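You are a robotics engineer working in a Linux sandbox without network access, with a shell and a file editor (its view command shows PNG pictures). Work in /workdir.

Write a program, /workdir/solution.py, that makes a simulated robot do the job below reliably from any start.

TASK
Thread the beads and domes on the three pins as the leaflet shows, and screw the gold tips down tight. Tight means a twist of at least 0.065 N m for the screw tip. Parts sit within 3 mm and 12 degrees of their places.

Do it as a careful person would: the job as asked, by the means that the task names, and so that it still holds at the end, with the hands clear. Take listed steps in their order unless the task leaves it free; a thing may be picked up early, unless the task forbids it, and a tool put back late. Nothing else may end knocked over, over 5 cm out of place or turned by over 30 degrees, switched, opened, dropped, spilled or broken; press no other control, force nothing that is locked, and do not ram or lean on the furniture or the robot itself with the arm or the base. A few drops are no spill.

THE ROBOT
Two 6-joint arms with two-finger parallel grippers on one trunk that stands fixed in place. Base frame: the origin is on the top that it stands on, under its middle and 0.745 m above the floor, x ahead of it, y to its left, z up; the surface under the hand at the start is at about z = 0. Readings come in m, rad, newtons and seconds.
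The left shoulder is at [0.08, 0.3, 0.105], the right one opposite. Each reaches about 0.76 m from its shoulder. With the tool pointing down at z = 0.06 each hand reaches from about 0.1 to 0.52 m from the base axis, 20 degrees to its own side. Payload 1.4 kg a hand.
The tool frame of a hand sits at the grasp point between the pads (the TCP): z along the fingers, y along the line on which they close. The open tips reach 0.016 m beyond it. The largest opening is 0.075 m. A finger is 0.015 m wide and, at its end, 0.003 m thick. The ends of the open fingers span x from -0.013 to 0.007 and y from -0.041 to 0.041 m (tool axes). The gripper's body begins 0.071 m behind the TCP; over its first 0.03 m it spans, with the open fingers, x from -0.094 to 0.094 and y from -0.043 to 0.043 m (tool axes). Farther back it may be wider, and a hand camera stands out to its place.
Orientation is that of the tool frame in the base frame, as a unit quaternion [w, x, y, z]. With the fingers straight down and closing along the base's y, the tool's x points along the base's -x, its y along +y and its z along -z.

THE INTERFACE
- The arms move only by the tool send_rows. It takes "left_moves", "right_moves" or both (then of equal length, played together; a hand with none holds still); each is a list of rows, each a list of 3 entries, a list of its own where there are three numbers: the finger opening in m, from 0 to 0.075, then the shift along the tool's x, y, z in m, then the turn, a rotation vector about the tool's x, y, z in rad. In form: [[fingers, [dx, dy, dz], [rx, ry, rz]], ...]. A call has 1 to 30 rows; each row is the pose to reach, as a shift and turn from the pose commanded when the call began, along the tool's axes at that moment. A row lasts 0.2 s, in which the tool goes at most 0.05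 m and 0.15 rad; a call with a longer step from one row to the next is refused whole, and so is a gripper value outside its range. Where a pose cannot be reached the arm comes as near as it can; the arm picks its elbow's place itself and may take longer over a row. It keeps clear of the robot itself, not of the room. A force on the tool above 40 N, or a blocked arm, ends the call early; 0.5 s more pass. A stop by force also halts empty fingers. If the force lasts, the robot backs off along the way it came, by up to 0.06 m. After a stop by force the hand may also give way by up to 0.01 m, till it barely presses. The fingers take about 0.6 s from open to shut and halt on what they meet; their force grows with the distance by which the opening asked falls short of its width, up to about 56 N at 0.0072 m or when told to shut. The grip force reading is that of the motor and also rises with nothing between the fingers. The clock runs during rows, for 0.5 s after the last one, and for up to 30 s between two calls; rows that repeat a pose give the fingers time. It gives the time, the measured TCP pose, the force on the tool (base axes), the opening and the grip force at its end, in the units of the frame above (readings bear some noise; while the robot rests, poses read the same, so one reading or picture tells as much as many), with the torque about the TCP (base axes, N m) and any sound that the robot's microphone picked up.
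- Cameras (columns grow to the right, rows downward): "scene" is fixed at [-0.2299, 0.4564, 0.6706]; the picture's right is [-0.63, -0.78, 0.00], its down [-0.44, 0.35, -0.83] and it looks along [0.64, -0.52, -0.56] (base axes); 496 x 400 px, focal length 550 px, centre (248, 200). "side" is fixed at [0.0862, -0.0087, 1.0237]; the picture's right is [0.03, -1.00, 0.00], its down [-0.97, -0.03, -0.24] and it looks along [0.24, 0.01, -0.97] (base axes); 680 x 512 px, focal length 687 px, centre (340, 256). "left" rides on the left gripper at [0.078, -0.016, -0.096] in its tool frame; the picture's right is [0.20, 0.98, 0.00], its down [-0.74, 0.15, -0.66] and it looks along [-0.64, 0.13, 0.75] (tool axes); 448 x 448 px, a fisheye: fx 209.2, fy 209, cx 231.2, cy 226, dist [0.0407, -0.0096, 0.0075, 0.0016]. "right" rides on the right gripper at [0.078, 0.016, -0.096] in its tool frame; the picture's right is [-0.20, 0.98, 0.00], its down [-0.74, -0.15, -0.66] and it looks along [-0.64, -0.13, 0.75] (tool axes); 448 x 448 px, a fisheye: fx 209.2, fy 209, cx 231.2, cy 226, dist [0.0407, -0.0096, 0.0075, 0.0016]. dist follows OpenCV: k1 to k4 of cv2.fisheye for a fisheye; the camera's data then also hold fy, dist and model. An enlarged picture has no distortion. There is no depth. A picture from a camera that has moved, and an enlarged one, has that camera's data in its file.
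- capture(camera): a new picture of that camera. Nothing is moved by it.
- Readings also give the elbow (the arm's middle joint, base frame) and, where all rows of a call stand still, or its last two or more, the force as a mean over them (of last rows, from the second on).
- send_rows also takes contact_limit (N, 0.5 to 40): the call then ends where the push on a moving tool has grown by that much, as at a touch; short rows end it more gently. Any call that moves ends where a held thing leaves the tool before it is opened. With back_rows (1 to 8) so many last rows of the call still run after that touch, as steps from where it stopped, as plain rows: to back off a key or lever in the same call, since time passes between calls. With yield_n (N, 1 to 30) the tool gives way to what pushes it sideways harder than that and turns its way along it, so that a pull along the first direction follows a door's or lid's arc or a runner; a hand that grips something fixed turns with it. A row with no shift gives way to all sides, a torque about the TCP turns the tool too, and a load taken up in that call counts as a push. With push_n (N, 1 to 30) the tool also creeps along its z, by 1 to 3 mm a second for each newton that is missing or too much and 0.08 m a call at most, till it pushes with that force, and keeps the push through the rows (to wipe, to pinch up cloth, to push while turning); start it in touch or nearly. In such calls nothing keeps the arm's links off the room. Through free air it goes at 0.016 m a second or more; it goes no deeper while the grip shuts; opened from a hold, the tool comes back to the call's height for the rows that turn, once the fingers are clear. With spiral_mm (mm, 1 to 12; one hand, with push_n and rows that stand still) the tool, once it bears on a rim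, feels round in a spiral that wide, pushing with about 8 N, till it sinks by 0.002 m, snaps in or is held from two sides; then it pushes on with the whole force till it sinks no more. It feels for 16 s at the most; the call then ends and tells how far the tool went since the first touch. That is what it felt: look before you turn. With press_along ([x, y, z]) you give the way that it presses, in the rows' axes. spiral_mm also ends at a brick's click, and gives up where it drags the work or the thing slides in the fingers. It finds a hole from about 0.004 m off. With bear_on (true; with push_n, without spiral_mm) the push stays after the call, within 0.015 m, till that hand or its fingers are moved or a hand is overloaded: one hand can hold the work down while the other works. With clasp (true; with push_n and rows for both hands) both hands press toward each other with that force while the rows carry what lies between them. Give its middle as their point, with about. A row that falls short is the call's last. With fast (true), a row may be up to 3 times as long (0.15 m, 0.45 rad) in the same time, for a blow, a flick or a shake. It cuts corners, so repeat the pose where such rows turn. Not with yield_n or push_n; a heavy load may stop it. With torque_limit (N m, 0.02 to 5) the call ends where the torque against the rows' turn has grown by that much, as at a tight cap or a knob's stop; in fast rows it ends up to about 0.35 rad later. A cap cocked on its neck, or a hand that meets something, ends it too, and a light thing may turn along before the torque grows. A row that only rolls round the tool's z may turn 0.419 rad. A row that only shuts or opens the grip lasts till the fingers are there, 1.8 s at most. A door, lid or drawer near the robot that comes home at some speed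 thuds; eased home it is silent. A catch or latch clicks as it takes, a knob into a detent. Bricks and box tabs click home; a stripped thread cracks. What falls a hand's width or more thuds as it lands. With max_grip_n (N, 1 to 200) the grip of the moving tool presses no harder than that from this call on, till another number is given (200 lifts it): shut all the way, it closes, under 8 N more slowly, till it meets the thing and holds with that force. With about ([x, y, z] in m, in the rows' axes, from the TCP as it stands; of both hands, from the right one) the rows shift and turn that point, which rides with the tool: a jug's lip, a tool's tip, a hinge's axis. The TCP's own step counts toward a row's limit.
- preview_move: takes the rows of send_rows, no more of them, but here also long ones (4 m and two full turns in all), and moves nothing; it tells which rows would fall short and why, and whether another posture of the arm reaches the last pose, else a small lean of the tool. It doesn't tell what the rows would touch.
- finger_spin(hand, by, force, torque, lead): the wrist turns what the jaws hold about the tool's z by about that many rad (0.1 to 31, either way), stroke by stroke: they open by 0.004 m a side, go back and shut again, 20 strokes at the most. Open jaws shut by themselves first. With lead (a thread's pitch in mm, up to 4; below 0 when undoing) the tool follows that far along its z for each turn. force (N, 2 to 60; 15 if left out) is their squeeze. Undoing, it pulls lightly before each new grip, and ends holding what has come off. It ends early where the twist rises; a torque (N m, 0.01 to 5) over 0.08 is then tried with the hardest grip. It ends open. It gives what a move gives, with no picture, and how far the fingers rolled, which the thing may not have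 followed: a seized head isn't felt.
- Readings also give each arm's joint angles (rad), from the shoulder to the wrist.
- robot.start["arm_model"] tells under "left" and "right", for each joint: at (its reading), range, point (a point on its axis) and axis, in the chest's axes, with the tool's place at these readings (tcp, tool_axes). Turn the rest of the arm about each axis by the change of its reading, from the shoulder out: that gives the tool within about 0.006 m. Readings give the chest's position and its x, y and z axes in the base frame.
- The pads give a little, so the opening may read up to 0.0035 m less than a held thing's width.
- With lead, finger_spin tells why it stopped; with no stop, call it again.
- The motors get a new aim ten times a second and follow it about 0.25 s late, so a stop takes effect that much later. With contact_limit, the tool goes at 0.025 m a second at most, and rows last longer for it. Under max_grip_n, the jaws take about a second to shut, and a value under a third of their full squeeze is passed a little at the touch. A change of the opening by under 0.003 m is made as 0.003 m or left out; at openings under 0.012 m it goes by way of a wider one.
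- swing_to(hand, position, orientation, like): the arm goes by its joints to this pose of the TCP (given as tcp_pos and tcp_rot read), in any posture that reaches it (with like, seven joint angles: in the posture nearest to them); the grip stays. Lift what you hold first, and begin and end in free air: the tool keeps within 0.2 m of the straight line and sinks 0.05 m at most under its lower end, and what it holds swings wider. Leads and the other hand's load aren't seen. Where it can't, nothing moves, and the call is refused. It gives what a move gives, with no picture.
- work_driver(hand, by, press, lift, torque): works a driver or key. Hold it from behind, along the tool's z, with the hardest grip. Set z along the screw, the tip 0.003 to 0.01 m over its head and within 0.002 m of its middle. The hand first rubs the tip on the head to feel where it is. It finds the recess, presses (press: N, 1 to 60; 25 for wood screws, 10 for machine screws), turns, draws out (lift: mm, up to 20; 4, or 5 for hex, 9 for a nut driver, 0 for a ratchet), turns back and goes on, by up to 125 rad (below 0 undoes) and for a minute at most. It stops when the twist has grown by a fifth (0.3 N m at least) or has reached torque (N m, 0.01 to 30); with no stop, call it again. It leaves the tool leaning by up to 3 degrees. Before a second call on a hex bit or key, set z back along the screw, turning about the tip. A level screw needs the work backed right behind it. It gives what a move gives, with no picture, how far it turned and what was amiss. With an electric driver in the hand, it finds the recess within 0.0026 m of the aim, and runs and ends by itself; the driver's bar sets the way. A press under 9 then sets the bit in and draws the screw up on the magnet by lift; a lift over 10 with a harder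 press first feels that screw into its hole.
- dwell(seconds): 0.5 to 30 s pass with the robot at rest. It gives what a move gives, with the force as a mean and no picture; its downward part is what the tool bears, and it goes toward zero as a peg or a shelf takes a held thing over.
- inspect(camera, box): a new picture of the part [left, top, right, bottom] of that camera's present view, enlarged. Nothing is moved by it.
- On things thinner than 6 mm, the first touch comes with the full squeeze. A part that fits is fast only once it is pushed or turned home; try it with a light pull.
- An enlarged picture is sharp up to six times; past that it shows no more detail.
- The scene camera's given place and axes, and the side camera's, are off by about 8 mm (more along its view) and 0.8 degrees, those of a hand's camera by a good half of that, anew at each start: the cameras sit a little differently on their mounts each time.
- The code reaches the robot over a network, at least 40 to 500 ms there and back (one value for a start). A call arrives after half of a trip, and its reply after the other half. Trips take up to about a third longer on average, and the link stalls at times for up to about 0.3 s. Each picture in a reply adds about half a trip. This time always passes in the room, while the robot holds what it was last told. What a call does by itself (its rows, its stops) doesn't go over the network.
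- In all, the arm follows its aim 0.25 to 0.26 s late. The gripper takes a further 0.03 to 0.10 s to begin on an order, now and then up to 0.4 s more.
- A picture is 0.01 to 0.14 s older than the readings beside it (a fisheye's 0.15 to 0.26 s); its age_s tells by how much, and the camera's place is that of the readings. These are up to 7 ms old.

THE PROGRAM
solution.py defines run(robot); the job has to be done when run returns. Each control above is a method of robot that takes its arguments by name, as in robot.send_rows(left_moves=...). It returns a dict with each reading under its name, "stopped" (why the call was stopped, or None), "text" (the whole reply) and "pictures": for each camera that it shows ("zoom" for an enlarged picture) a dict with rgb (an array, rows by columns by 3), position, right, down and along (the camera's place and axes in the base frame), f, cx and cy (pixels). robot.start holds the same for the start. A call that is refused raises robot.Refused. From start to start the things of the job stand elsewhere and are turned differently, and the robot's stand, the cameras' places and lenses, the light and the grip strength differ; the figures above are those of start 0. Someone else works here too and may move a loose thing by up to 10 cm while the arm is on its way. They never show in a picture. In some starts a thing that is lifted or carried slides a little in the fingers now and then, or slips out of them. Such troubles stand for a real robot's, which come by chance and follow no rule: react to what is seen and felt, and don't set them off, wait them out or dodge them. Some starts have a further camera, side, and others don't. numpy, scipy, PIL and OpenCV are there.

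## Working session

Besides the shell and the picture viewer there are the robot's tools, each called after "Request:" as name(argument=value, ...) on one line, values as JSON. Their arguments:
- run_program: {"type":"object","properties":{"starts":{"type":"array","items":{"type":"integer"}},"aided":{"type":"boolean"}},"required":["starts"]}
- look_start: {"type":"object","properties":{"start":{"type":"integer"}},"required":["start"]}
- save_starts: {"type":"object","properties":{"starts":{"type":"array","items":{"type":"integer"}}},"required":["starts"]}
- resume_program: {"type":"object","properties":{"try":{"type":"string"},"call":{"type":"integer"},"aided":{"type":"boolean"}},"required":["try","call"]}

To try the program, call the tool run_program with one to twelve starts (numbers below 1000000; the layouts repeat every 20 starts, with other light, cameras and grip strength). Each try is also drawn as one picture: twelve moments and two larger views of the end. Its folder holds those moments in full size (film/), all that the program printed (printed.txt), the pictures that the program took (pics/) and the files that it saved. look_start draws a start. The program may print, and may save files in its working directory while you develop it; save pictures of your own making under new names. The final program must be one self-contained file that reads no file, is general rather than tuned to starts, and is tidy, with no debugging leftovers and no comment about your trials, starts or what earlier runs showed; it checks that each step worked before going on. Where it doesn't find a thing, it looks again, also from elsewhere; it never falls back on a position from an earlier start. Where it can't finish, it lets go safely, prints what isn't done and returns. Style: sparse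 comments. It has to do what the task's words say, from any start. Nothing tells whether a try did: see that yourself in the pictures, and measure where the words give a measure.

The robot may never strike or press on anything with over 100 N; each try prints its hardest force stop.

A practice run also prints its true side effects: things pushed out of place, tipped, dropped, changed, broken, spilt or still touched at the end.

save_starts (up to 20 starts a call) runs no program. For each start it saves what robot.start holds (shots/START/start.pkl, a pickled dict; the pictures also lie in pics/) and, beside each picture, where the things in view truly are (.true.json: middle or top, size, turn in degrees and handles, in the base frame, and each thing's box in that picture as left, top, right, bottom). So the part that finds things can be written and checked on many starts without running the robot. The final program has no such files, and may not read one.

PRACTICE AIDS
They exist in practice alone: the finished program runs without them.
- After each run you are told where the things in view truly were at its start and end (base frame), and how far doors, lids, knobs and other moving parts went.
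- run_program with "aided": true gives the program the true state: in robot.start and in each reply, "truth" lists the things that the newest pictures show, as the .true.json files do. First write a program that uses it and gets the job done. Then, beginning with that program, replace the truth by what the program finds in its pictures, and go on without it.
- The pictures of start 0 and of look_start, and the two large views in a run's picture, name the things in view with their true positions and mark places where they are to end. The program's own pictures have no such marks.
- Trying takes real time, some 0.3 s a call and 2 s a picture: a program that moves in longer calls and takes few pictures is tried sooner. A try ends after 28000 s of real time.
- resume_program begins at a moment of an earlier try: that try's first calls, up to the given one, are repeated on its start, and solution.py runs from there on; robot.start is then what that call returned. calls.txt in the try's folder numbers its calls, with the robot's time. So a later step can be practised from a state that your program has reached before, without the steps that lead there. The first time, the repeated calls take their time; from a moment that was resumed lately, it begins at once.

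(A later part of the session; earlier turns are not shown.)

View /workdir/viz/a.png

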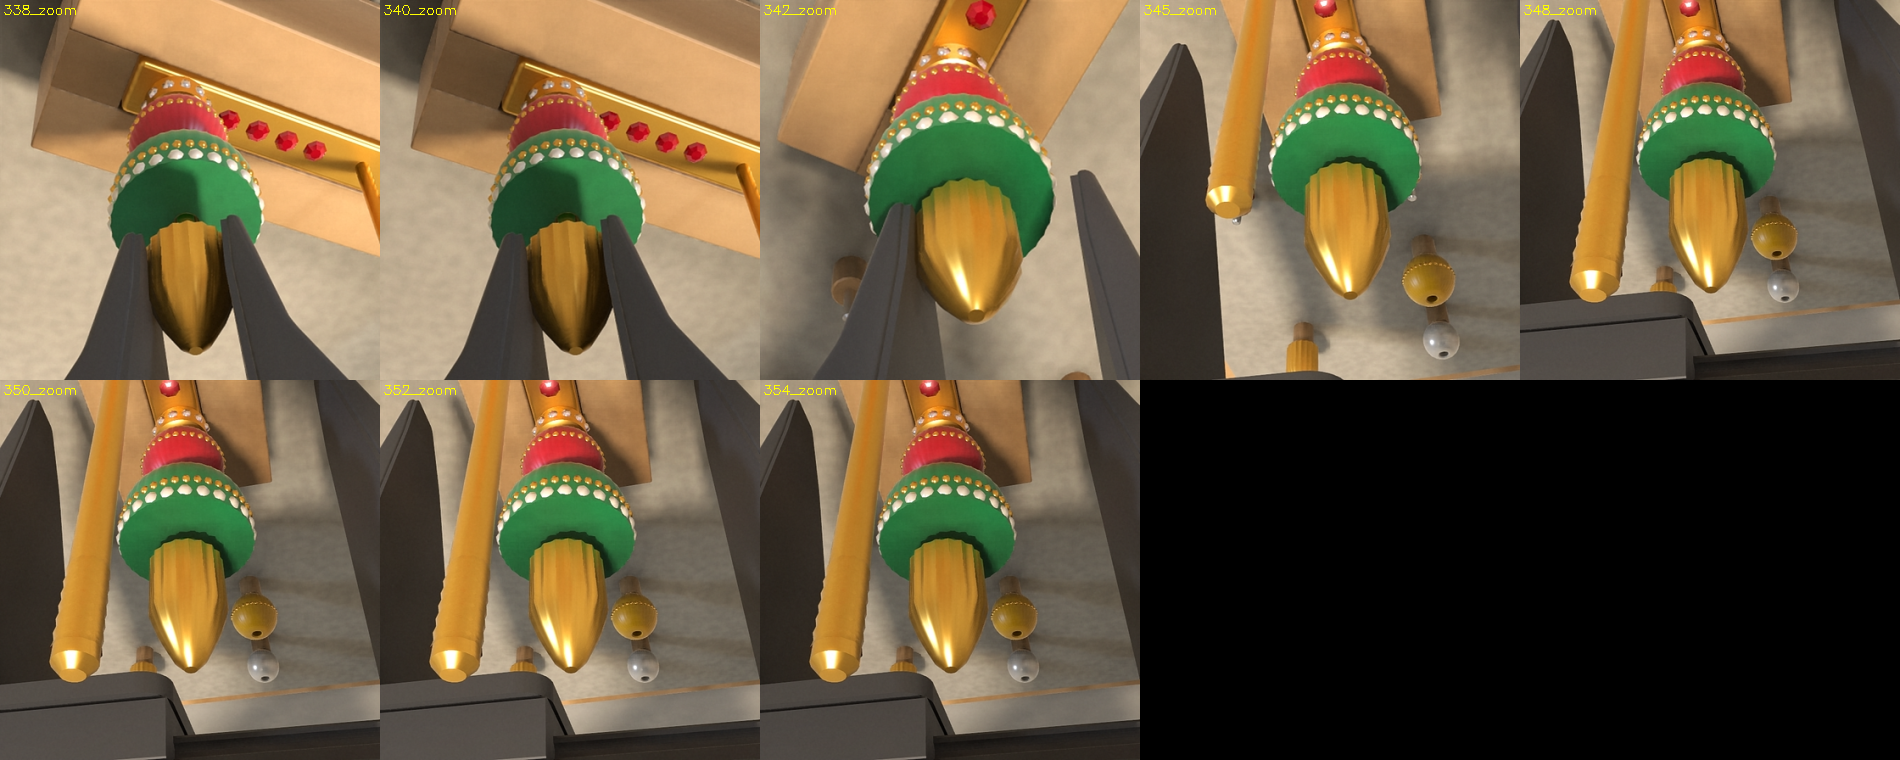

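```bash
cd /workdir && ls . src dev runs && wc -l src/*.py dev/*.py && cat src/a_geo.py src/b_vis.py
```

```text
.:
dev
pics
runs
shots
solution.py
src
start0
viz

dev:
an1.py
base.py
common.py
e1.py
e2.py
e3.py
e4.py
e5.py
e6.py
e7.py
e8.py
e9.py
kin.py
lay.py
lib.py
mk.sh
mont.py
show.py
sub.py
t1.py
t10.py
t11.py
t12.py
t13.py
t2.py
t3.py
t4.py
t5.py
t6.py
t7.py
t8.py
t9.py
tile.py
tri.py

runs:
002_start1
003_start0
004_start0
005_start6
006_start6
007_start6
008_start0
008_start10
008_start2
009_start1
009_start18
010_start19
010_start3
011_start19
011_start3
012_start0
013_start0
014_start0

src:
a_geo.py
b_vis.py
c_find.py
d_kin.py
e_hand.py
   82 src/a_geo.py
  262 src/b_vis.py
  126 src/c_find.py
   45 src/d_kin.py
  259 src/e_hand.py
   13 dev/an1.py
   23 dev/base.py
   47 dev/common.py
   24 dev/e1.py
   25 dev/e2.py
   21 dev/e3.py
   27 dev/e4.py
   23 dev/e5.py
   23 dev/e6.py
   25 dev/e7.py
   53 dev/e8.py
   14 dev/e9.py
   39 dev/kin.py
   13 dev/lay.py
   31 dev/lib.py
   14 dev/mont.py
   11 dev/show.py
    6 dev/sub.py
   18 dev/t1.py
   10 dev/t10.py
   13 dev/t11.py
   84 dev/t12.py
   16 dev/t13.py
   47 dev/t2.py
   19 dev/t3.py
   51 dev/t4.py
   11 dev/t5.py
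   14 dev/t6.py
   17 dev/t7.py
   23 dev/t8.py
    8 dev/t9.py
    8 dev/tile.py
   22 dev/tri.py
 1567 total
import cv2
import numpy as np
from scipy.optimize import least_squares
from scipy.spatial.transform import Rotation as Rot

MM = 1e-3
UP = np.array([0.0, 0.0, 1.0])

# ---------------------------------------------------------------- the kit
# Kit frame: origin on the table under the middle pin, x away from the robot, y along the bar.
FELT, POST_TOP, BAR_TOP = 10 * MM, 19 * MM, 46 * MM
TRAY = np.array([[-99.75, -269.75], [149.75, -269.75], [149.75, 269.75], [-99.75, 269.75]]) * MM
TRAY_RIM, TRAY_TOP = 6.75 * MM, 9.4 * MM
STAND = np.array([21.9, 69.9, 45]) * MM
PIN_R = 1.5 * MM
PINS = {'left': np.array([0, 45, 94.4]) * MM, 'right': np.array([0, -45, 94.4]) * MM,
        'middle': np.array([0, 0, 136]) * MM}
GEMS = [np.array([0, s * y, 46]) * MM for s in (-1, 1) for y in (12, 19, 26, 33)]
POSTS = [(kind, np.array([x * MM, y * MM, POST_TOP])) for kind, x, y in (
    ('spacer', -50, 115), ('spacer', -50, 160), ('spacer', -50, 205), ('spacer', -50, -115),
    ('red', 10, 115), ('red', 10, 160), ('red', 10, -115), ('yellow', 10, -160), ('pearl', 10, -205),
    ('green', 80, 125), ('green', 80, -125), ('pink', 80, 190),
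    ('tip', 80, -185), ('tip', 80, -230), ('tip', -50, -205))]


def ball(r, h):
    a = np.arcsin(h / 2 / r) * np.linspace(-1, 1, 19)
    return np.c_[r * np.cos(a), r * np.sin(a) + h / 2]


def bowl(r, half, middle, h):
    a = np.linspace(np.arcsin(middle / half), 0, 11)
    return np.r_[np.c_[r * np.cos(a), middle - half * np.sin(a)], [[r, h]]]


# Outlines as (radius, height over the part's foot), and the heights between which stones stand out of them.
SHAPES = {k: np.array(v, float) * MM for k, v in dict(
    spacer=[(2.7, 0), (6.55, 1), (6.55, 7), (2.7, 8)], red=ball(9.5, 17.4), yellow=ball(9.5, 17.4),
    pearl=ball(7.5, 13.4), green=bowl(13, 11.1, 10, 16), pink=bowl(17, 14.35, 12.6, 19),
    tip=[(6.55, 0), (6.72, 1), (6.72, 11), (5.75, 14.6), (4.04, 18.2), (1.4, 21.9)]).items()}
STONES = {k: np.array(v) * MM for k, v in dict(spacer=(2, 6), red=(7.2, 10.2), yellow=(7.2, 10.2), pearl=(0, 0),
                                               green=(9.5, 15.7), pink=(12, 18.7), tip=(0, 0)).items()}
RADIUS = {kind: outline[:, 0].max() for kind, outline in SHAPES.items()}
HEIGHT = {kind: outline[:, 1].max() for kind, outline in SHAPES.items()}
HOLE_R, HOLE_BEVEL = 2.0 * MM, 0.6 * MM

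# One finger in the tool frame, with y counted from its pad.
FINGERTIP = np.array([(x, y - 0.15, z) for xs, y, z in (
    ((-5.7, 5.7), 0, 16), ((-5.7, 5.7), 3, 16.9), ((-27.5, 5.5), 0.53, -8), ((-27.5, 5.5), 7.6, -8)) for x in xs]) * MM
FINGER = np.r_[FINGERTIP, np.array([(x, y, -45) for x in (-62, 13) for y in (0, 24)]) * MM]


# ---------------------------------------------------------------- geometry
def unit(v):
    return v / np.linalg.norm(v, axis=-1, keepdims=True)


def rot(w):
    return cv2.Rodrigues(np.asarray(w, float))[0]


def rotvec(R):
    return Rot.from_matrix(R).as_rotvec()


def pose(R=np.eye(3), t=(0, 0, 0)):
    T = np.eye(4)
    T[:3, :3], T[:3, 3] = R, t
    return T


def inv(T):
    return pose(T[:3, :3].T, -T[:3, :3].T @ T[:3, 3])


def apply(T, P):
    return np.asarray(P) @ T[:3, :3].T + T[:3, 3]


def rings(outline, n=48):
    a = np.linspace(0, 2 * np.pi, n, endpoint=False)
    return np.array([np.c_[r * np.cos(a), r * np.sin(a), np.full(n, z)] for r, z in outline]).reshape(-1, 3)


# ---------------------------------------------------------------- pictures
class View:
    """One picture: its lens, the camera pose as read, and colour layers."""

    def __init__(self, pic):
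        self.f, self.c = pic['f'], np.array([pic['cx'], pic['cy']]) - 0.5
        self.fy = pic.get('fy', self.f)
        self.dist = pic.get('dist') if pic.get('model') == 'fisheye' else None
        axes = np.array([pic['right'], pic['down'], pic['along']], float).T
        self.read = pose(Rot.from_matrix(axes).as_matrix(), pic['position'])
        self.rgb = np.asarray(pic['rgb'], np.float32)
        self.size = np.array(self.rgb.shape[1::-1])

    def project(self, P):
        P = np.asarray(P, float)
        r = np.hypot(P[..., 0], P[..., 1]) + 1e-12
        if self.dist is None:
            k = 1 / np.maximum(P[..., 2], 1e-4)
        else:
            k = self._bend(np.arctan2(r, P[..., 2])) / r
        return self.c + P[..., :2] * k[..., None] * [self.f, self.fy]

    def _bend(self, a):
        k, a2 = self.dist, np.minimum(a * a, 2.0)
        return a * (1 + a2 * (k[0] + a2 * (k[1] + a2 * (k[2] + a2 * k[3]))))

    def ray(self, uv):
        m = (np.asarray(uv, float) - self.c) / [self.f, self.fy]
        r = np.linalg.norm(m, axis=-1, keepdims=True) + 1e-12
        if self.dist is None:
            return unit(np.concatenate([m, np.ones_like(r)], -1))
        a = np.linspace(0, 1.8, 400)
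        a = np.interp(r, self._bend(a), a)
        return np.concatenate([m / r * np.sin(a), np.cos(a)], -1)

    def shows(self, uv, margin=3):
        ok = np.all((uv > margin) & (uv < self.size - 1 - margin), axis=-1)
        if self.dist is not None:
            ok &= np.linalg.norm(uv - self.c, axis=-1) < 1.1 * self.f - margin
        return ok

    def colours(self, uv):
        m = np.asarray(uv, np.float32).reshape(-1, uv.shape[-2], 2)
        out = cv2.remap(self.rgb, m, None, cv2.INTER_LINEAR, borderMode=cv2.BORDER_REPLICATE)
        return out.reshape(uv.shape[:-1] + (3,))


def chroma(rgb):
    v = np.log(rgb + 12)
    return np.stack([v[..., 0] - v[..., 1], v[..., 1] - v[..., 2]], -1)


def vivid(rgb, grey):
    """How far a colour lies from that of the felt, whatever the shade."""
    return np.linalg.norm(chroma(rgb) - grey, axis=-1)


class Edges:
    """Points on a model's edges, with their outward normals in the picture."""

    def __init__(self, view, T):
        self.view, self.T, self.items = view, T, []

    def line(self, a, b, inside, gap, name):
        a, b = np.array(a, float), np.array(b, float)
        s = np.linspace(0.02, 0.98, 200)[:, None]
        P = a + s * (b - a)
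        uv = self.view.project(apply(self.T, P))
        run = np.cumsum(np.r_[0, np.linalg.norm(np.diff(uv, axis=0), axis=1)] * self.view.shows(uv))
        P = P[np.unique(np.floor(run / gap), return_index=True)[1][1:]]
        uv, ahead, within = (self.view.project(apply(self.T, P + 1e-4 * d)) for d in (0, unit(b - a), np.array(inside)))
        n = unit((ahead - uv)[:, ::-1] * [1, -1])
        self.items.append((P, n * -np.sign(np.sum(n * (within - uv), 1))[:, None], name))

    def hull(self, cloud, gap, name, keep=None):
        """The silhouette of a convex cloud of points."""
        Q = apply(self.T, cloud)
        uv = self.view.project(Q)
        if Q[:, 2].min() < 0.02 or not self.view.shows(uv).any():
            return
        i = cv2.convexHull(uv.astype(np.float32), returnPoints=False)[:, 0]
        j = np.roll(i, -1)
        side = np.linalg.norm(uv[j] - uv[i], axis=1) + 1e-9
        run = np.r_[0, np.cumsum(side)]
        at = np.linspace(0, run[-1], max(8, int(run[-1] / gap)), endpoint=False)
        k = np.searchsorted(run, at, 'right') - 1
        P = cloud[i[k]] + ((at - run[k]) / side[k])[:, None] * (cloud[j[k]] - cloud[i[k]])
        n = ((uv[j] - uv[i]) / side[:, None])[k][:, ::-1] * [1, -1]
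        n *= np.sign(np.sum(n * (uv[i[k]] - uv[i].mean(0)), 1))[:, None]
        ok = np.ones(len(P), bool) if keep is None else keep(P)
        self.items.append((P[ok], n[ok], name))

    def arrays(self):
        if not self.items:
            return np.zeros((0, 3)), np.zeros((0, 2)), np.zeros(0, str)
        return (np.concatenate([P for P, _, _ in self.items]), np.concatenate([n for _, n, _ in self.items]),
                np.array([name for P, _, name in self.items for _ in P], str))


def hidden(eye, P, solids):
    """Which points lie behind the stand or behind upright round things (foot, radius, height)."""
    d = eye - P
    lo, hi = np.array([-STAND[0], -STAND[1], 0]) + 0.4 * MM, STAND - 0.4 * MM
    a, b = (lo - P) / (d + 1e-12), (hi - P) / (d + 1e-12)
    out = np.maximum(np.minimum(a, b).max(1), 0) < np.minimum(np.maximum(a, b).min(1), 1)
    flat = np.sum(d[:, :2] ** 2, 1) + 1e-12
    for foot, r, h in solids:
        q = foot - P
        t = np.sum(q[:, :2] * d[:, :2], 1) / flat
        miss = np.sum((q[:, :2] - t[:, None] * d[:, :2]) ** 2, 1)
        half = np.sqrt(np.maximum((r + MM) ** 2 - miss, 0) / flat)
        z = P[:, 2, None] + d[:, 2, None] * np.c_[t - half, t + half] - foot[2]
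        own = (np.hypot(q[:, 0], q[:, 1]) < r + MM) & (np.abs(q[:, 2] + h / 2) < h / 2 + MM)
        out |= (half > 0) & (t > 0) & (t < 1) & (z.max(1) > -MM) & (z.min(1) < h + MM) & ~own
    return out


CLOUDS = {kind: rings(outline) for kind, outline in SHAPES.items()}
PIN_END = rings([(PIN_R, -3 * MM), (PIN_R, -MM), (0.8 * MM, 0)], 16)
GEM_CLOUD = rings([(2.2 * MM, 0), (1.2 * MM, 1.0 * MM)], 12)


def solid(kind, foot):
    return foot, RADIUS[kind], HEIGHT[kind]


def smooth(kind, z):
    return (z <= STONES[kind][0]) | (z >= STONES[kind][1])


def kit_edges(view, T, parts, bare):
    """Edges of tray, stand, pins and parts. parts: (kind, foot); bare: the height from which each pin shows."""
    e, eye = Edges(view, T), inv(T)[:3, 3]
    gap = 3 if view.dist is not None else 5
    inner = TRAY - np.sign(TRAY - TRAY.mean(0)) * TRAY_RIM
    for i in range(4):
        a, b = (np.r_[inner[k], FELT] for k in (i - 1, i))
        out = np.cross(unit(b - a), UP)
        e.line(a, b, out, 2 * gap, 'rim')
        if (eye - a) @ out < 0:
            e.line(np.r_[TRAY[i - 1], TRAY_TOP], np.r_[TRAY[i], TRAY_TOP], -out, 2 * gap, 'tray')
    corner = np.array([[-1, -1], [1, -1], [1, 1], [-1, 1]]) * STAND[:2]
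    outs = [np.cross(unit(np.r_[corner[i] - corner[i - 1], 0]), UP) for i in range(4)]
    faces = [(eye - np.r_[corner[i], 0]) @ outs[i] > 0 for i in range(4)]
    for i in range(4):
        z = FELT if faces[i] else STAND[2]
        e.line(np.r_[corner[i - 1], z], np.r_[corner[i], z], UP if faces[i] else -outs[i], gap,
               'foot' if faces[i] else 'stand')
        if faces[i] != faces[(i + 1) % 4]:
            along = np.r_[corner[i - 1 if faces[i] else (i + 1) % 4] - corner[i], 0]
            e.line(np.r_[corner[i], FELT], np.r_[corner[i], STAND[2]], unit(along), gap, 'corner')
    for name, top in PINS.items():
        side = unit(np.cross(eye - top, UP))
        if top[2] - bare[name] > 3 * MM:
            for s in (side, -side):
                e.line(np.r_[top[:2], bare[name] + MM] + PIN_R * s, top - MM * UP + PIN_R * s, -s, gap, 'pin')
            e.hull(PIN_END + top, 2, 'pin', lambda P: P[:, 2] > top[2] - 0.9 * MM)
    for gem in GEMS:
        e.hull(GEM_CLOUD + gem, gap, 'gem')
    for kind, foot in parts:
        if kind != 'pearl':
            e.hull(CLOUDS[kind] + foot, gap, kind, lambda P: (P[:, 2] > foot[2] + 3 * MM) & smooth(kind, P[:, 2] - foot[2]))
    P, n, names = e.arrays()
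    ok = view.shows(view.project(apply(T, P))) & (apply(T, P)[:, 2] > 0.02)
    ok &= ~hidden(eye, P, [solid(*p) for p in parts])
    return P[ok], n[ok], names[ok]


def strips(view, uv, n, reach):
    """Colours across each edge, from inside to outside, in half-pixel steps."""
    s = np.arange(-reach, reach + 0.25, 0.5)
    line = uv[:, None] + s[:, None] * n[:, None]
    t = (n[:, ::-1] * [1, -1])[:, None]
    return s, sum(view.colours(line + k * t) for k in (-1, 0, 1)) / 3


def step(v, w=3):
    out = np.zeros_like(v)
    out[:, w:-w] = v[:, :-2 * w] - v[:, 2 * w:]
    return out


def contrast(rgb, grey, names):
    """How well each place along the strips looks like the model's edge."""
    v = vivid(rgb, grey)
    gem = names == 'gem'
    v[gem] = chroma(rgb[gem])[..., 0]
    return step(np.sqrt(np.maximum(v, 0) + 0.1))


def crossing(s, rgb, k, w=4):
    """Where the colour is half way between those on both sides of index k."""
    k = np.clip(k, w, len(s) - 1 - w)
    win = rgb[np.arange(len(k))[:, None], k[:, None] + np.arange(-w, w + 1)]
    d = win[:, 0] - win[:, -1]
    a = np.clip(np.einsum('nkc,nc->nk', win - win[:, -1:], d) / (np.sum(d * d, 1)[:, None] + 1e-6), 0, 1)
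    return s[k] + (a.sum(1) - 0.5 - w) * 0.5, np.linalg.norm(d, axis=1)


def jacobian(view, T, P, n, pivot):
    """Change along the normals for a turn about pivot and a shift, both in the model's axes."""
    Q = apply(T, P)
    base = view.project(Q)
    g = np.stack([np.sum((view.project(Q + 1e-5 * T[:3, i]) - base) * n, 1) for i in range(3)], 1) / 1e-5
    return np.c_[np.cross(P - pivot, g), g]


def nudge(T, x, pivot):
    R = rot(x[:3])
    return T @ pose(R, pivot - R @ pivot + x[3:])


def offset(T0, T, pivot):
    D = inv(T0) @ T
    return np.r_[rotvec(D[:3, :3]), apply(D, pivot) - pivot]


def slide(view, T, edges, grey, reach):
    """Turn the camera by up to reach pixels so that the model's edges lie best on the picture's."""
    P, n, names = edges(T)
    if len(P) < 10:
        return T
    pitch = max(1, int(reach / 14))
    v = np.sqrt(vivid(cv2.GaussianBlur(view.rgb, (0, 0), 0.6 * pitch), grey) + 0.1).astype(np.float32)
    uv, g = view.project(apply(T, P)), np.arange(-reach, reach + 1, pitch)
    shifts = np.stack(np.meshgrid(g, g), -1).reshape(-1, 2)
    inner, outer = (cv2.remap(v, (uv + shifts[:, None] + k * (0.8 + 0.7 * pitch) * n).astype(np.float32), None,
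                              cv2.INTER_LINEAR, borderMode=cv2.BORDER_REPLICATE) for k in (-1, 1))
    best = shifts[np.argmax(np.clip(inner - outer, -0.15, 0.15).mean(1))]
    a, b = view.ray(uv), view.ray(uv + best)
    return pose(Rot.align_vectors(b, a)[0].as_matrix()) @ T


class Fit:
    """A model's pose in the camera, fitted to the picture's edges from a first guess."""

    def __init__(self, view, T, edges, grey, pivot, sigma, reaches, prior=None, score=contrast, floor=0.035):
        prior = T if prior is None else prior
        self.T, self.share, self.count, self.cov = T, 0.0, 0, np.diag(np.square(sigma))
        for reach in reaches:
            P, n, names = edges(self.T)
            if len(P) < 8:
                return
            s, rgb = strips(view, view.project(apply(self.T, P)), n, reach + 3)
            c = score(rgb, grey, names)
            peak = np.where((c >= np.roll(c, 1, 1)) & (c > np.roll(c, -1, 1)) & (c > floor), np.minimum(c, 6 * floor) + 0.1 * c, 0)
            J, x0, x = jacobian(view, self.T, P, n, pivot), offset(prior, self.T, pivot), np.zeros(6)
            for width in np.geomspace(reach, max(0.7, reach / 3), 5):
                near = peak * np.exp(-0.5 * ((s - (J @ x)[:, None]) / width) ** 2)
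                k = near.argmax(1)
                at, jump = crossing(s, rgb, k)
                seen = (near.max(1) > 0) & (np.abs(at - s[k]) < 1.5)
                for _ in range(2):
                    w = seen * np.minimum(jump / 25, 1) / (1 + ((at - J @ x) / (0.7 * width)) ** 2) ** 2
                    H = J.T @ (J * w[:, None]) + np.diag(1 / np.square(sigma))
                    x = np.linalg.solve(H, J.T @ (w * at) - x0 / np.square(sigma))
            self.T, self.cov = nudge(self.T, x, pivot), np.linalg.inv(H)
            self.P, self.n, self.names, self.miss = P, n, names, at - J @ x
            self.hit = seen & (np.abs(self.miss) < 1.0)
            self.share, self.count = self.hit.mean(), int(self.hit.sum())
```

```bash
cd /workdir && cat src/c_find.py src/d_kin.py
```

```text
# ---------------------------------------------------------------- finding things
HUES = {'red': (1.05, -0.16), 'pink': (1.04, -0.57), 'green': (-0.75, 0.33), 'yellow': (0.25, 1.15)}


def fingers(opening, shape=FINGERTIP):
    return [(shape + [0, opening / 2, 0]) * [1, s, 1] for s in (-1, 1)]


def shade(rgb):
    return -np.log(rgb.max(-1) + 12)


def darkness(rgb, grey, names):
    return step(shade(rgb))


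def tint(rgb):
    return np.concatenate([chroma(rgb), 0.5 * shade(rgb)[..., None]], -1)


def any_change(rgb, grey, names):
    score = np.linalg.norm(step(tint(rgb)), axis=-1)
    score[names == 'hole'] = 0.5 * step(shade(rgb[names == 'hole']))
    return score


def changes(view, T, edges, shifts, layer, wide):
    """For each shift of a model in the camera's axes, how much a layer of the picture changes across its edges."""
    P, n, _ = edges(T)
    uv, v = view.project(apply(T, P) + shifts[:, None]), layer(cv2.GaussianBlur(view.rgb, (0, 0), 0.5 * wide))
    inner, outer = (cv2.remap(v, (uv + k * wide * n).astype(np.float32), None, cv2.INTER_LINEAR,
                              borderMode=cv2.BORDER_REPLICATE) for k in (-1, 1))
    return inner - outer


def find_fingers(view, T, opening):
    """The tool's pose in its own camera, from the outline of the fingertips."""
    def edges(T):
        e = Edges(view, T)
        for cloud in fingers(opening):
            e.hull(cloud, 3, 'finger', lambda P: P[:, 2] > cloud[:, 2].min() + MM)
        return e.arrays()

    g = np.arange(-18, 18.1, 1.2) * MM
    shifts = np.stack(np.meshgrid(g, g, g[::2]), -1).reshape(-1, 3)
    best = shifts[np.tanh(2 * changes(view, T, edges, shifts, shade, view.f / 140)).mean(1).argmax()]
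    return Fit(view, pose(t=best) @ T, edges, None, inv(T)[:3, 3], [0.004] * 3 + [0.02] * 3, (6, 4, 2, 2), T,
               darkness, 0.08)


def find_held(view, mount, opening, kind, held, reach):
    """A held part's pose in the camera, up to reach from its last pose in the tool."""
    h = HEIGHT[kind]
    bore, lip = rings([(HOLE_R, h - HOLE_BEVEL)]), rings([(HOLE_R + HOLE_BEVEL, h)])

    def edges(T):
        e, eye = Edges(view, T), inv(T)[:3, 3]

        def through(ring):
            return lambda P: np.linalg.norm((P + (eye - P) * (ring[0, 2] - P[:, 2:]) / (eye[2] - P[:, 2:]))[:, :2], axis=1) < ring[0, 0]

        e.hull(CLOUDS[kind], 3, kind, lambda P: smooth(kind, P[:, 2]))
        if kind not in ('tip', 'spacer'):
            e.hull(bore, 2, 'hole', through(lip))
            e.hull(lip, 2, 'hole', through(bore))
        P, n, names = e.arrays()
        sight = apply(inv(mount) @ T, P + np.arange(0, 24 * MM, 2 * MM)[:, None, None] * unit(eye - P))
        x, y, z = sight.transpose(2, 0, 1)
        ok = ~np.any((np.abs(y) > opening / 2 - 0.7 * MM) & (x < 6.5 * MM) & (z < 17.5 * MM), 0)
        ok &= view.shows(view.project(apply(T, P)))
        return P[ok], n[ok], names[ok]

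    T = mount @ held
    g = np.arange(-reach, reach + 0.1 * MM, 0.25 * MM)
    sight, across = unit(T[:3, 3]), mount[:3, 1]
    shifts = (g[:, None, None] * unit(np.cross(sight, across)) + np.arange(-4, 5)[:, None] * 0.25 * MM * across).reshape(-1, 3)
    change = np.linalg.norm(changes(view, T, edges, shifts, tint, max(1.2, view.f / 500)), axis=-1)
    best = shifts[np.tanh(5 * change).mean(1).argmax()]
    give = 0.3 * MM + np.linalg.norm(best)
    return Fit(view, pose(t=best) @ T, edges, None, UP * h / 2, [0.02, 0.05, 1e-4] + [give] * 3, (4, 3, 2), T,
               any_change, 0.03)


def median_grey(view):
    uv = np.stack(np.meshgrid(*(np.arange(0, n, 4) for n in view.size)), -1).reshape(-1, 2)
    return np.median(chroma(view.colours(uv[view.shows(uv)][None])[0]), 0)


def spots(view, grey, kind):
    near = np.linalg.norm(chroma(cv2.GaussianBlur(view.rgb, (0, 0), 0.7)) - grey - HUES[kind], axis=-1) < 0.3
    _, _, stats, centres = cv2.connectedComponentsWithStats(near.astype(np.uint8))
    return centres[1:][stats[1:, cv2.CC_STAT_AREA] >= 8]


def kit_guesses(view, grey, parts, count=4):
    """Likely poses of the kit in the camera, from the pattern of its coloured parts."""
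    marks = []
    for kind, foot in parts:
        uv = spots(view, grey, kind) if kind in HUES else []
        if len(uv):
            middle, rays = foot + UP * HEIGHT[kind] / 2, view.ray(uv)
            d = rays @ view.read[:3, :3].T
            ground = view.read[:3, 3] + d * ((middle[2] - view.read[2, 3]) / np.minimum(d[:, 2], -0.05))[:, None]
            marks.append((middle, rays, ground))
    if len(marks) < 3:
        return
    ranked = []
    for yaw in np.radians(np.arange(-180, 180, 4)):
        R = rot(UP * yaw)
        origins = [ground - R @ middle for middle, _, ground in marks]
        every = np.concatenate(origins)
        gaps = [np.linalg.norm(every[:, None] - o, axis=-1) for o in origins]
        weights = np.array([np.exp(-0.5 * (g.min(1) / 0.03) ** 2) for g in gaps])
        k = weights.sum(0).argmax()
        ranked.append((weights[:, k], pose(R, every[k]), [rays[g[k].argmin()] for g, (_, rays, _) in zip(gaps, marks)]))
    P = np.array([middle for middle, _, _ in marks])
    for weights, K, rays in sorted(ranked, key=lambda r: -r[0].sum())[:count]:
        T = inv(view.read) @ K
        eye, used = inv(T)[:3, 3], weights > 0.02

        def misses(x):
            return np.r_[(unit(apply(nudge(T, x, eye), P)) - rays)[used].ravel() / 0.008, x / [0.06, 0.06, 0.2, 0.05, 0.05, 0.015]]

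        yield nudge(T, least_squares(misses, np.zeros(6), loss='soft_l1').x, eye)


# ---------------------------------------------------------------- the arms
TURNING = [0, 1, 3, 4, 5, 6]


class Chain:
    """An arm's kinematics from the robot's own arm model."""

    def __init__(self, start, hand):
        m = start['arm_model'][hand]
        chest = pose(np.array(start['chest axes']).T, start['chest position'])
        self.at, self.range = np.array(m['at'])[TURNING], np.array(m['range'])[TURNING]
        self.points = apply(chest, np.array(m['point'])[TURNING])
        self.axes = unit(np.array(m['axis'])[TURNING] @ chest[:3, :3].T)
        self.tool = chest @ pose(Rot.from_matrix(np.array(m['tool_axes']).T).as_matrix(), m['tcp'])

    def forward(self, q):
        """The tool's pose and its Jacobian (shift of the TCP, turn)."""
        T, axes, points = np.eye(4), [], []
        for a, p, d in zip(self.axes, self.points, q - self.at):
            axes.append(T[:3, :3] @ a)
            points.append(apply(T, p))
            R = rot(a * d)
            T = T @ pose(R, p - R @ p)
        T = T @ self.tool
        return T, np.r_[np.cross(axes, T[:3, 3] - np.array(points)).T, np.array(axes).T]

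    def inverse(self, T, q=None):
        q = np.array(self.at if q is None else q, float)
        for _ in range(60):
            now, J = self.forward(q)
            e = np.r_[T[:3, 3] - now[:3, 3], rotvec(T[:3, :3] @ now[:3, :3].T)]
            if np.abs(e).max() < 1e-7:
                break
            d = np.linalg.solve(J.T @ J + 1e-7 * np.eye(6), J.T @ e)
            q += d * min(1, 0.3 / np.abs(d).max())
        return q

    def slack(self, T, q=None):
        """How far the joints stay from their ends at this pose; negative out of reach."""
        q = self.inverse(T, q)
        if np.linalg.norm(self.forward(q)[0] - T) > 1e-3:
            return -1.0
        return min((q - self.range[:, 0]).min(), (self.range[:, 1] - q).min())
```

```bash
cd /workdir && cat src/e_hand.py
```

```text
class Trouble(Exception):
    """A step did not work."""


# Per joint, in rad: friction while sliding, the jolt that frees it, sag under gravity, half the backlash.
DRAG = np.array([8, 18, 15, 13, 11, 9]) * 1e-3
JOLT = np.array([14, 31, 29, 23, 17, 15]) * 1e-3
SAG = np.array([0, -3, -4, 0, 0, 0]) * 1e-3
PLAY = np.array([3.5, 0, 0, 0, 2, 1.2]) * 1e-3
PINCH = np.array([-1, 0, 10.5]) * MM


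def tool_pose(point, heading, tilt):
    """The tool with its pinch at point, leaning towards heading."""
    R = rot(UP * heading) @ rot([0, np.pi - tilt, 0])
    return pose(R, point - R @ PINCH)


def between(A, B, pace):
    w = rotvec(A[:3, :3].T @ B[:3, :3])
    n = int(np.ceil(max(np.linalg.norm(B[:3, 3] - A[:3, 3]) / pace, np.linalg.norm(w) / 0.11, 1)))
    return [pose(A[:3, :3] @ rot(w * s), A[:3, 3] + s * (B[:3, 3] - A[:3, 3])) for s in np.arange(1, n + 1) / n]


class Arm:
    """One soft arm, led past its friction and backlash."""

    def __init__(self, robot, side):
        self.robot, self.side, self.chain = robot, side, Chain(robot.start, side)
        self.q = self.link = self.chain.at
        self.drag, self.sag, self.jolt = DRAG.copy(), SAG.copy(), np.array([JOLT, JOLT])
        self.note(robot.start)
        self.aim, self.opening = self.read, min(self.width, 0.075)

    def note(self, reply):
        w, x, y, z = reply[f'{self.side}_tcp_rot']
        self.read = pose(Rot.from_quat([x, y, z, w]).as_matrix(), reply[f'{self.side}_tcp_pos'])
        self.q = self.chain.inverse(self.read, np.array(reply[f'{self.side}_joint angles'])[TURNING])
        self.link = np.clip(self.link, self.q - PLAY, self.q + PLAY)
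        self.width = reply[f'{self.side}_grip_width']
        return reply

    def swing(self, T):
        x, y, z, w = Rot.from_matrix(T[:3, :3]).as_quat().tolist()
        self.note(self.robot.swing_to(hand=self.side, position=T[:3, 3].tolist(), orientation=[w, x, y, z]))
        self.aim = T

    def send(self, poses, **options):
        rows = []
        for T in poses:
            last = rows[-1] if rows else self.aim
            D = inv(last) @ T
            fits = np.linalg.norm(D[:3, 3]) < 0.049 and np.linalg.norm(rotvec(D[:3, :3])) < 0.148
            rows += [T] if fits else between(last, T, 0.04)
        for i in range(0, len(rows), 30):
            steps = [inv(self.aim) @ T for T in rows[i:i + 30]]
            moves = [[float(self.opening), D[:3, 3].tolist(), rotvec(D[:3, :3]).tolist()] for D in steps]
            reply = self.note(self.robot.send_rows(**{f'{self.side}_moves': moves}, **options))
            self.aim = rows[i:i + 30][-1]
            if reply['stopped']:
                self.aim = self.read
                raise Trouble(f'the {self.side} arm was stopped: {reply["stopped"]}')

    def drive(self, joints, **options):
        self.send([self.chain.forward(q)[0] for q in joints], **options)

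    def follow(self, goals, pace):
        """Straight lines through these joint angles."""
        rows, q, mark, turn, way = [], self.link, self.link, self.link, np.zeros(6)
        for goal in goals:
            for T in between(self.chain.forward(q)[0], self.chain.forward(goal)[0], pace):
                q = self.chain.inverse(T, q)
                moves = np.abs(q - mark) > 1.5e-3
                new = np.where(moves, np.sign(q - mark), way)
                turn, mark, way = np.where(new != way, mark, turn), np.where(moves, q, mark), new
                rows.append(np.where(way == 0, self.q, q + way * (PLAY + self.drag)) + self.sag)
        self.link = self.link - way
        self.drive(rows + rows[-1:] * 4)
        miss = np.clip(q + way * PLAY - self.q, -0.01, 0.01) * (np.abs(q - turn) > 0.03)
        self.sag = np.clip(self.sag + 0.3 * miss, SAG - DRAG, SAG + DRAG)
        self.drag = np.clip(self.drag + 0.3 * way * miss, 0.3 * DRAG, 2 * DRAG)

    def pinch(self):
        return apply(self.chain.forward(self.link)[0], PINCH)

    def trim(self, shift, tolerance, tries=8):
        """Shift the pinch a little by jolting shoulder and wrist, while friction holds the other joints."""
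        goal, joints = self.pinch() + shift, [1, 3, 4]
        for _ in range(tries):
            J = self.chain.forward(self.link)[1]
            J = (J[:3] + np.cross(J[3:].T, self.read[:3, :3] @ PINCH).T)[:, joints]
            need = np.zeros(6)
            need[joints] = np.linalg.solve(J, goal - self.pinch())
            need[joints] *= np.abs(need[joints]) * np.linalg.norm(J, axis=0) > [1.5 * MM, tolerance, tolerance]
            if not need.any():
                return
            way, before = np.sign(need), self.q
            need = np.abs(way) * (self.link + need + way * PLAY - self.q)
            side = (way > 0).astype(int), np.arange(6)
            rest = self.q + self.sag + need
            self.drive([rest + way * self.jolt[side]] + [rest + 0.4 * way * self.drag] * 2)
            short = way * (0.8 * need - (self.q - before))
            self.jolt[side] = np.clip(self.jolt[side] + np.clip(0.7 * short, -3e-3, 2e-3), 0.4 * JOLT, 2 * JOLT)

    def grip(self, opening, force=None):
        self.drive([self.q + self.sag])
        self.opening = opening
        self.send([self.aim], **({'max_grip_n': force} if force else {}))


class Kit:
    """Where the kit stands, and what stands where in it."""

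    def __init__(self):
        self.T = None
        self.waiting = list(POSTS)
        self.stacks = {pin: [] for pin in PINS}

    def seat(self, pin):
        return np.r_[PINS[pin][:2], BAR_TOP + sum(HEIGHT[kind] for kind, _ in self.stacks[pin])]

    def parts(self):
        return self.waiting + [part for stack in self.stacks.values() for part in stack]

    def edges(self, view, T):
        return kit_edges(view, T, self.parts(), {pin: self.seat(pin)[2] for pin in PINS})


class Hand(Arm):
    """An arm that tells from its camera where it truly is. Poses are in the kit's frame."""

    def __init__(self, robot, side, kit):
        super().__init__(robot, side)
        self.kit, self.errors, self.held = kit, [], None
        self.lens = View(robot.start['pictures'][side])
        self.grey = median_grey(self.lens)
        self.mount = self.drawn_mount = inv(self.lens.read) @ self.read

    def picture(self, points=None, margin=8):
        """With the arm at rest: the whole view, or that part enlarged which shows these points (camera frame)."""
        for _ in range(4):
            view = self.snap(points, margin)
            if np.linalg.norm((view.read @ self.drawn_mount - self.read)[:3, 3]) < 0.7 * MM:
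                break
            self.note(self.robot.dwell(seconds=0.5))
        return view

    def snap(self, points, margin):
        if points is None:
            return View(self.robot.capture(camera=self.side)['pictures'][self.side])
        uv = self.lens.project(points)
        half = np.clip(np.ptp(uv, axis=0).max() / 2 + margin, 36, 130)
        u, v = np.clip((uv.min(0) + uv.max(0)) / 2, half, self.lens.size - half)
        box = [int(u) - int(half), int(v) - int(half), int(u) + int(half), int(v) + int(half)]
        return View(self.robot.inspect(camera=self.side, box=box)['pictures']['zoom'])

    def calibrate(self):
        view = self.picture(apply(self.mount, np.concatenate(fingers(self.width))), 25)
        fit = find_fingers(view, self.mount, self.width)
        if fit.share > 0.7:
            self.mount = fit.T
        return fit.share > 0.7

    def error(self, q):
        """True less read joint angles, as last seen near this posture."""
        gaps = [np.linalg.norm(q - at) + 0.01 * min(age, 10) for age, (at, _) in enumerate(self.errors)]
        return self.errors[int(np.argmin(gaps))][1] if gaps else np.zeros(6)

    def tool(self):
        return inv(self.kit.T) @ self.chain.forward(self.link + self.error(self.link))[0]

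    def joints(self, T):
        q = self.chain.inverse(self.kit.T @ T, self.link)
        return q - self.error(q - self.error(q))

    def go(self, *goals, pace=0.035):
        self.follow([self.joints(T) for T in goals], pace)

    def unscreened(self, view, T, edges):
        """Those edges that neither the fingers nor the held part cover."""
        P, n, names = edges
        screen = np.zeros(view.rgb.shape[:2], np.uint8)
        for cloud in fingers(self.width, FINGER) + ([apply(self.held[1], CLOUDS[self.held[0]])] if self.held else []):
            outline = np.clip(view.project(apply(self.mount, cloud)), -5000, 5000)
            cv2.fillConvexPoly(screen, cv2.convexHull(outline.astype(np.int32)), 1)
        u, v = np.clip(np.rint(view.project(apply(T, P))), 0, view.size - 1).astype(int).T
        ok = cv2.dilate(screen, np.ones((7, 7)))[v, u] == 0
        return P[ok], n[ok], names[ok]

    def fit_kit(self, view, T, doubt):
        def edges(T):
            return self.unscreened(view, T, self.kit.edges(view, T))

        T = slide(view, T, edges, self.grey, int(doubt * view.f))
        return Fit(view, T, edges, self.grey, inv(T)[:3, 3], [doubt] * 3 + [doubt / 5] * 3, (10, 6, 3, 2))

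    def adopt(self, fit):
        q = self.chain.inverse(self.kit.T @ inv(fit.T) @ self.mount, self.link)
        self.errors.insert(0, (self.link, q - self.link))

    def survey(self):
        """Find the kit anywhere in view."""
        view = self.picture()
        fits = [self.fit_kit(view, T, 0.08) for T in kit_guesses(view, self.grey, self.kit.parts())]
        fit = max(fits, key=lambda f: f.count, default=None)
        if fit is None or fit.share < 0.5 or fit.count < 100:
            return False
        if self.kit.T is None:
            seen = view.read @ fit.T
            R = rot(UP * np.arctan2(seen[1, 0], seen[0, 0]))
            self.kit.T = pose(R, (self.read[:3, 3] - R @ (inv(fit.T) @ self.mount)[:3, 3]) * [1, 1, 0])
        self.adopt(fit)
        return True

    def look(self, points=None, doubt=0.12):
        T = self.mount @ inv(self.tool())
        view = self.picture(None if points is None else apply(T, points))
        fit = self.fit_kit(view, T, doubt)
        if fit.share < 0.5 or fit.count < 60:
            raise Trouble(f'the {self.side} hand has lost sight of the kit')
        self.adopt(fit)
        return view

    def part(self):
        return self.tool() @ self.held[1]

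    def check_held(self, view=None, reach=6 * MM):
        """See how the part lies between the fingers."""
        kind, held = self.held
        if self.width < RADIUS[kind]:
            raise Trouble(f'the {kind} has slipped out of the {self.side} hand')
        view = view or self.picture(apply(self.mount @ held, CLOUDS[kind]), 14)
        fit = find_held(view, self.mount, self.width, kind, held, reach)
        if fit.share < 0.45:
            raise Trouble(f'the {kind} is not seen in the {self.side} hand')
        self.held = kind, inv(self.mount) @ fit.T

    def holding(self, foot, heading):
        """The tool's pose that has the held part upright on foot."""
        axis = self.held[1][:3, 2]
        side = unit(np.cross(axis, [-1, 0, 0]))
        R = rot(UP * heading) @ np.array([np.cross(side, axis), side, axis])
        return pose(R, foot - R @ self.held[1][:3, 3])

    def bearing(self, point):
        d = point - apply(inv(self.kit.T), self.chain.points[0])
        return np.arctan2(d[1], d[0])

    def shift(self, by, tolerance):
        self.trim(self.read[:3, :3] @ self.tool()[:3, :3].T @ by, tolerance)

    def sink(self, depth):
        """Go down from the shoulder alone: at the height of the pins that is a straight line."""
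        turn = -depth / self.chain.forward(self.q)[1][2, 1]
        n = int(np.ceil(abs(depth) / (3 * MM)))
        lead = np.sign(turn) * self.drag[1]
        self.drive([self.q + self.sag + np.eye(6)[1] * (lead + turn * min(k / n, 1)) for k in range(1, n + 3)])
```

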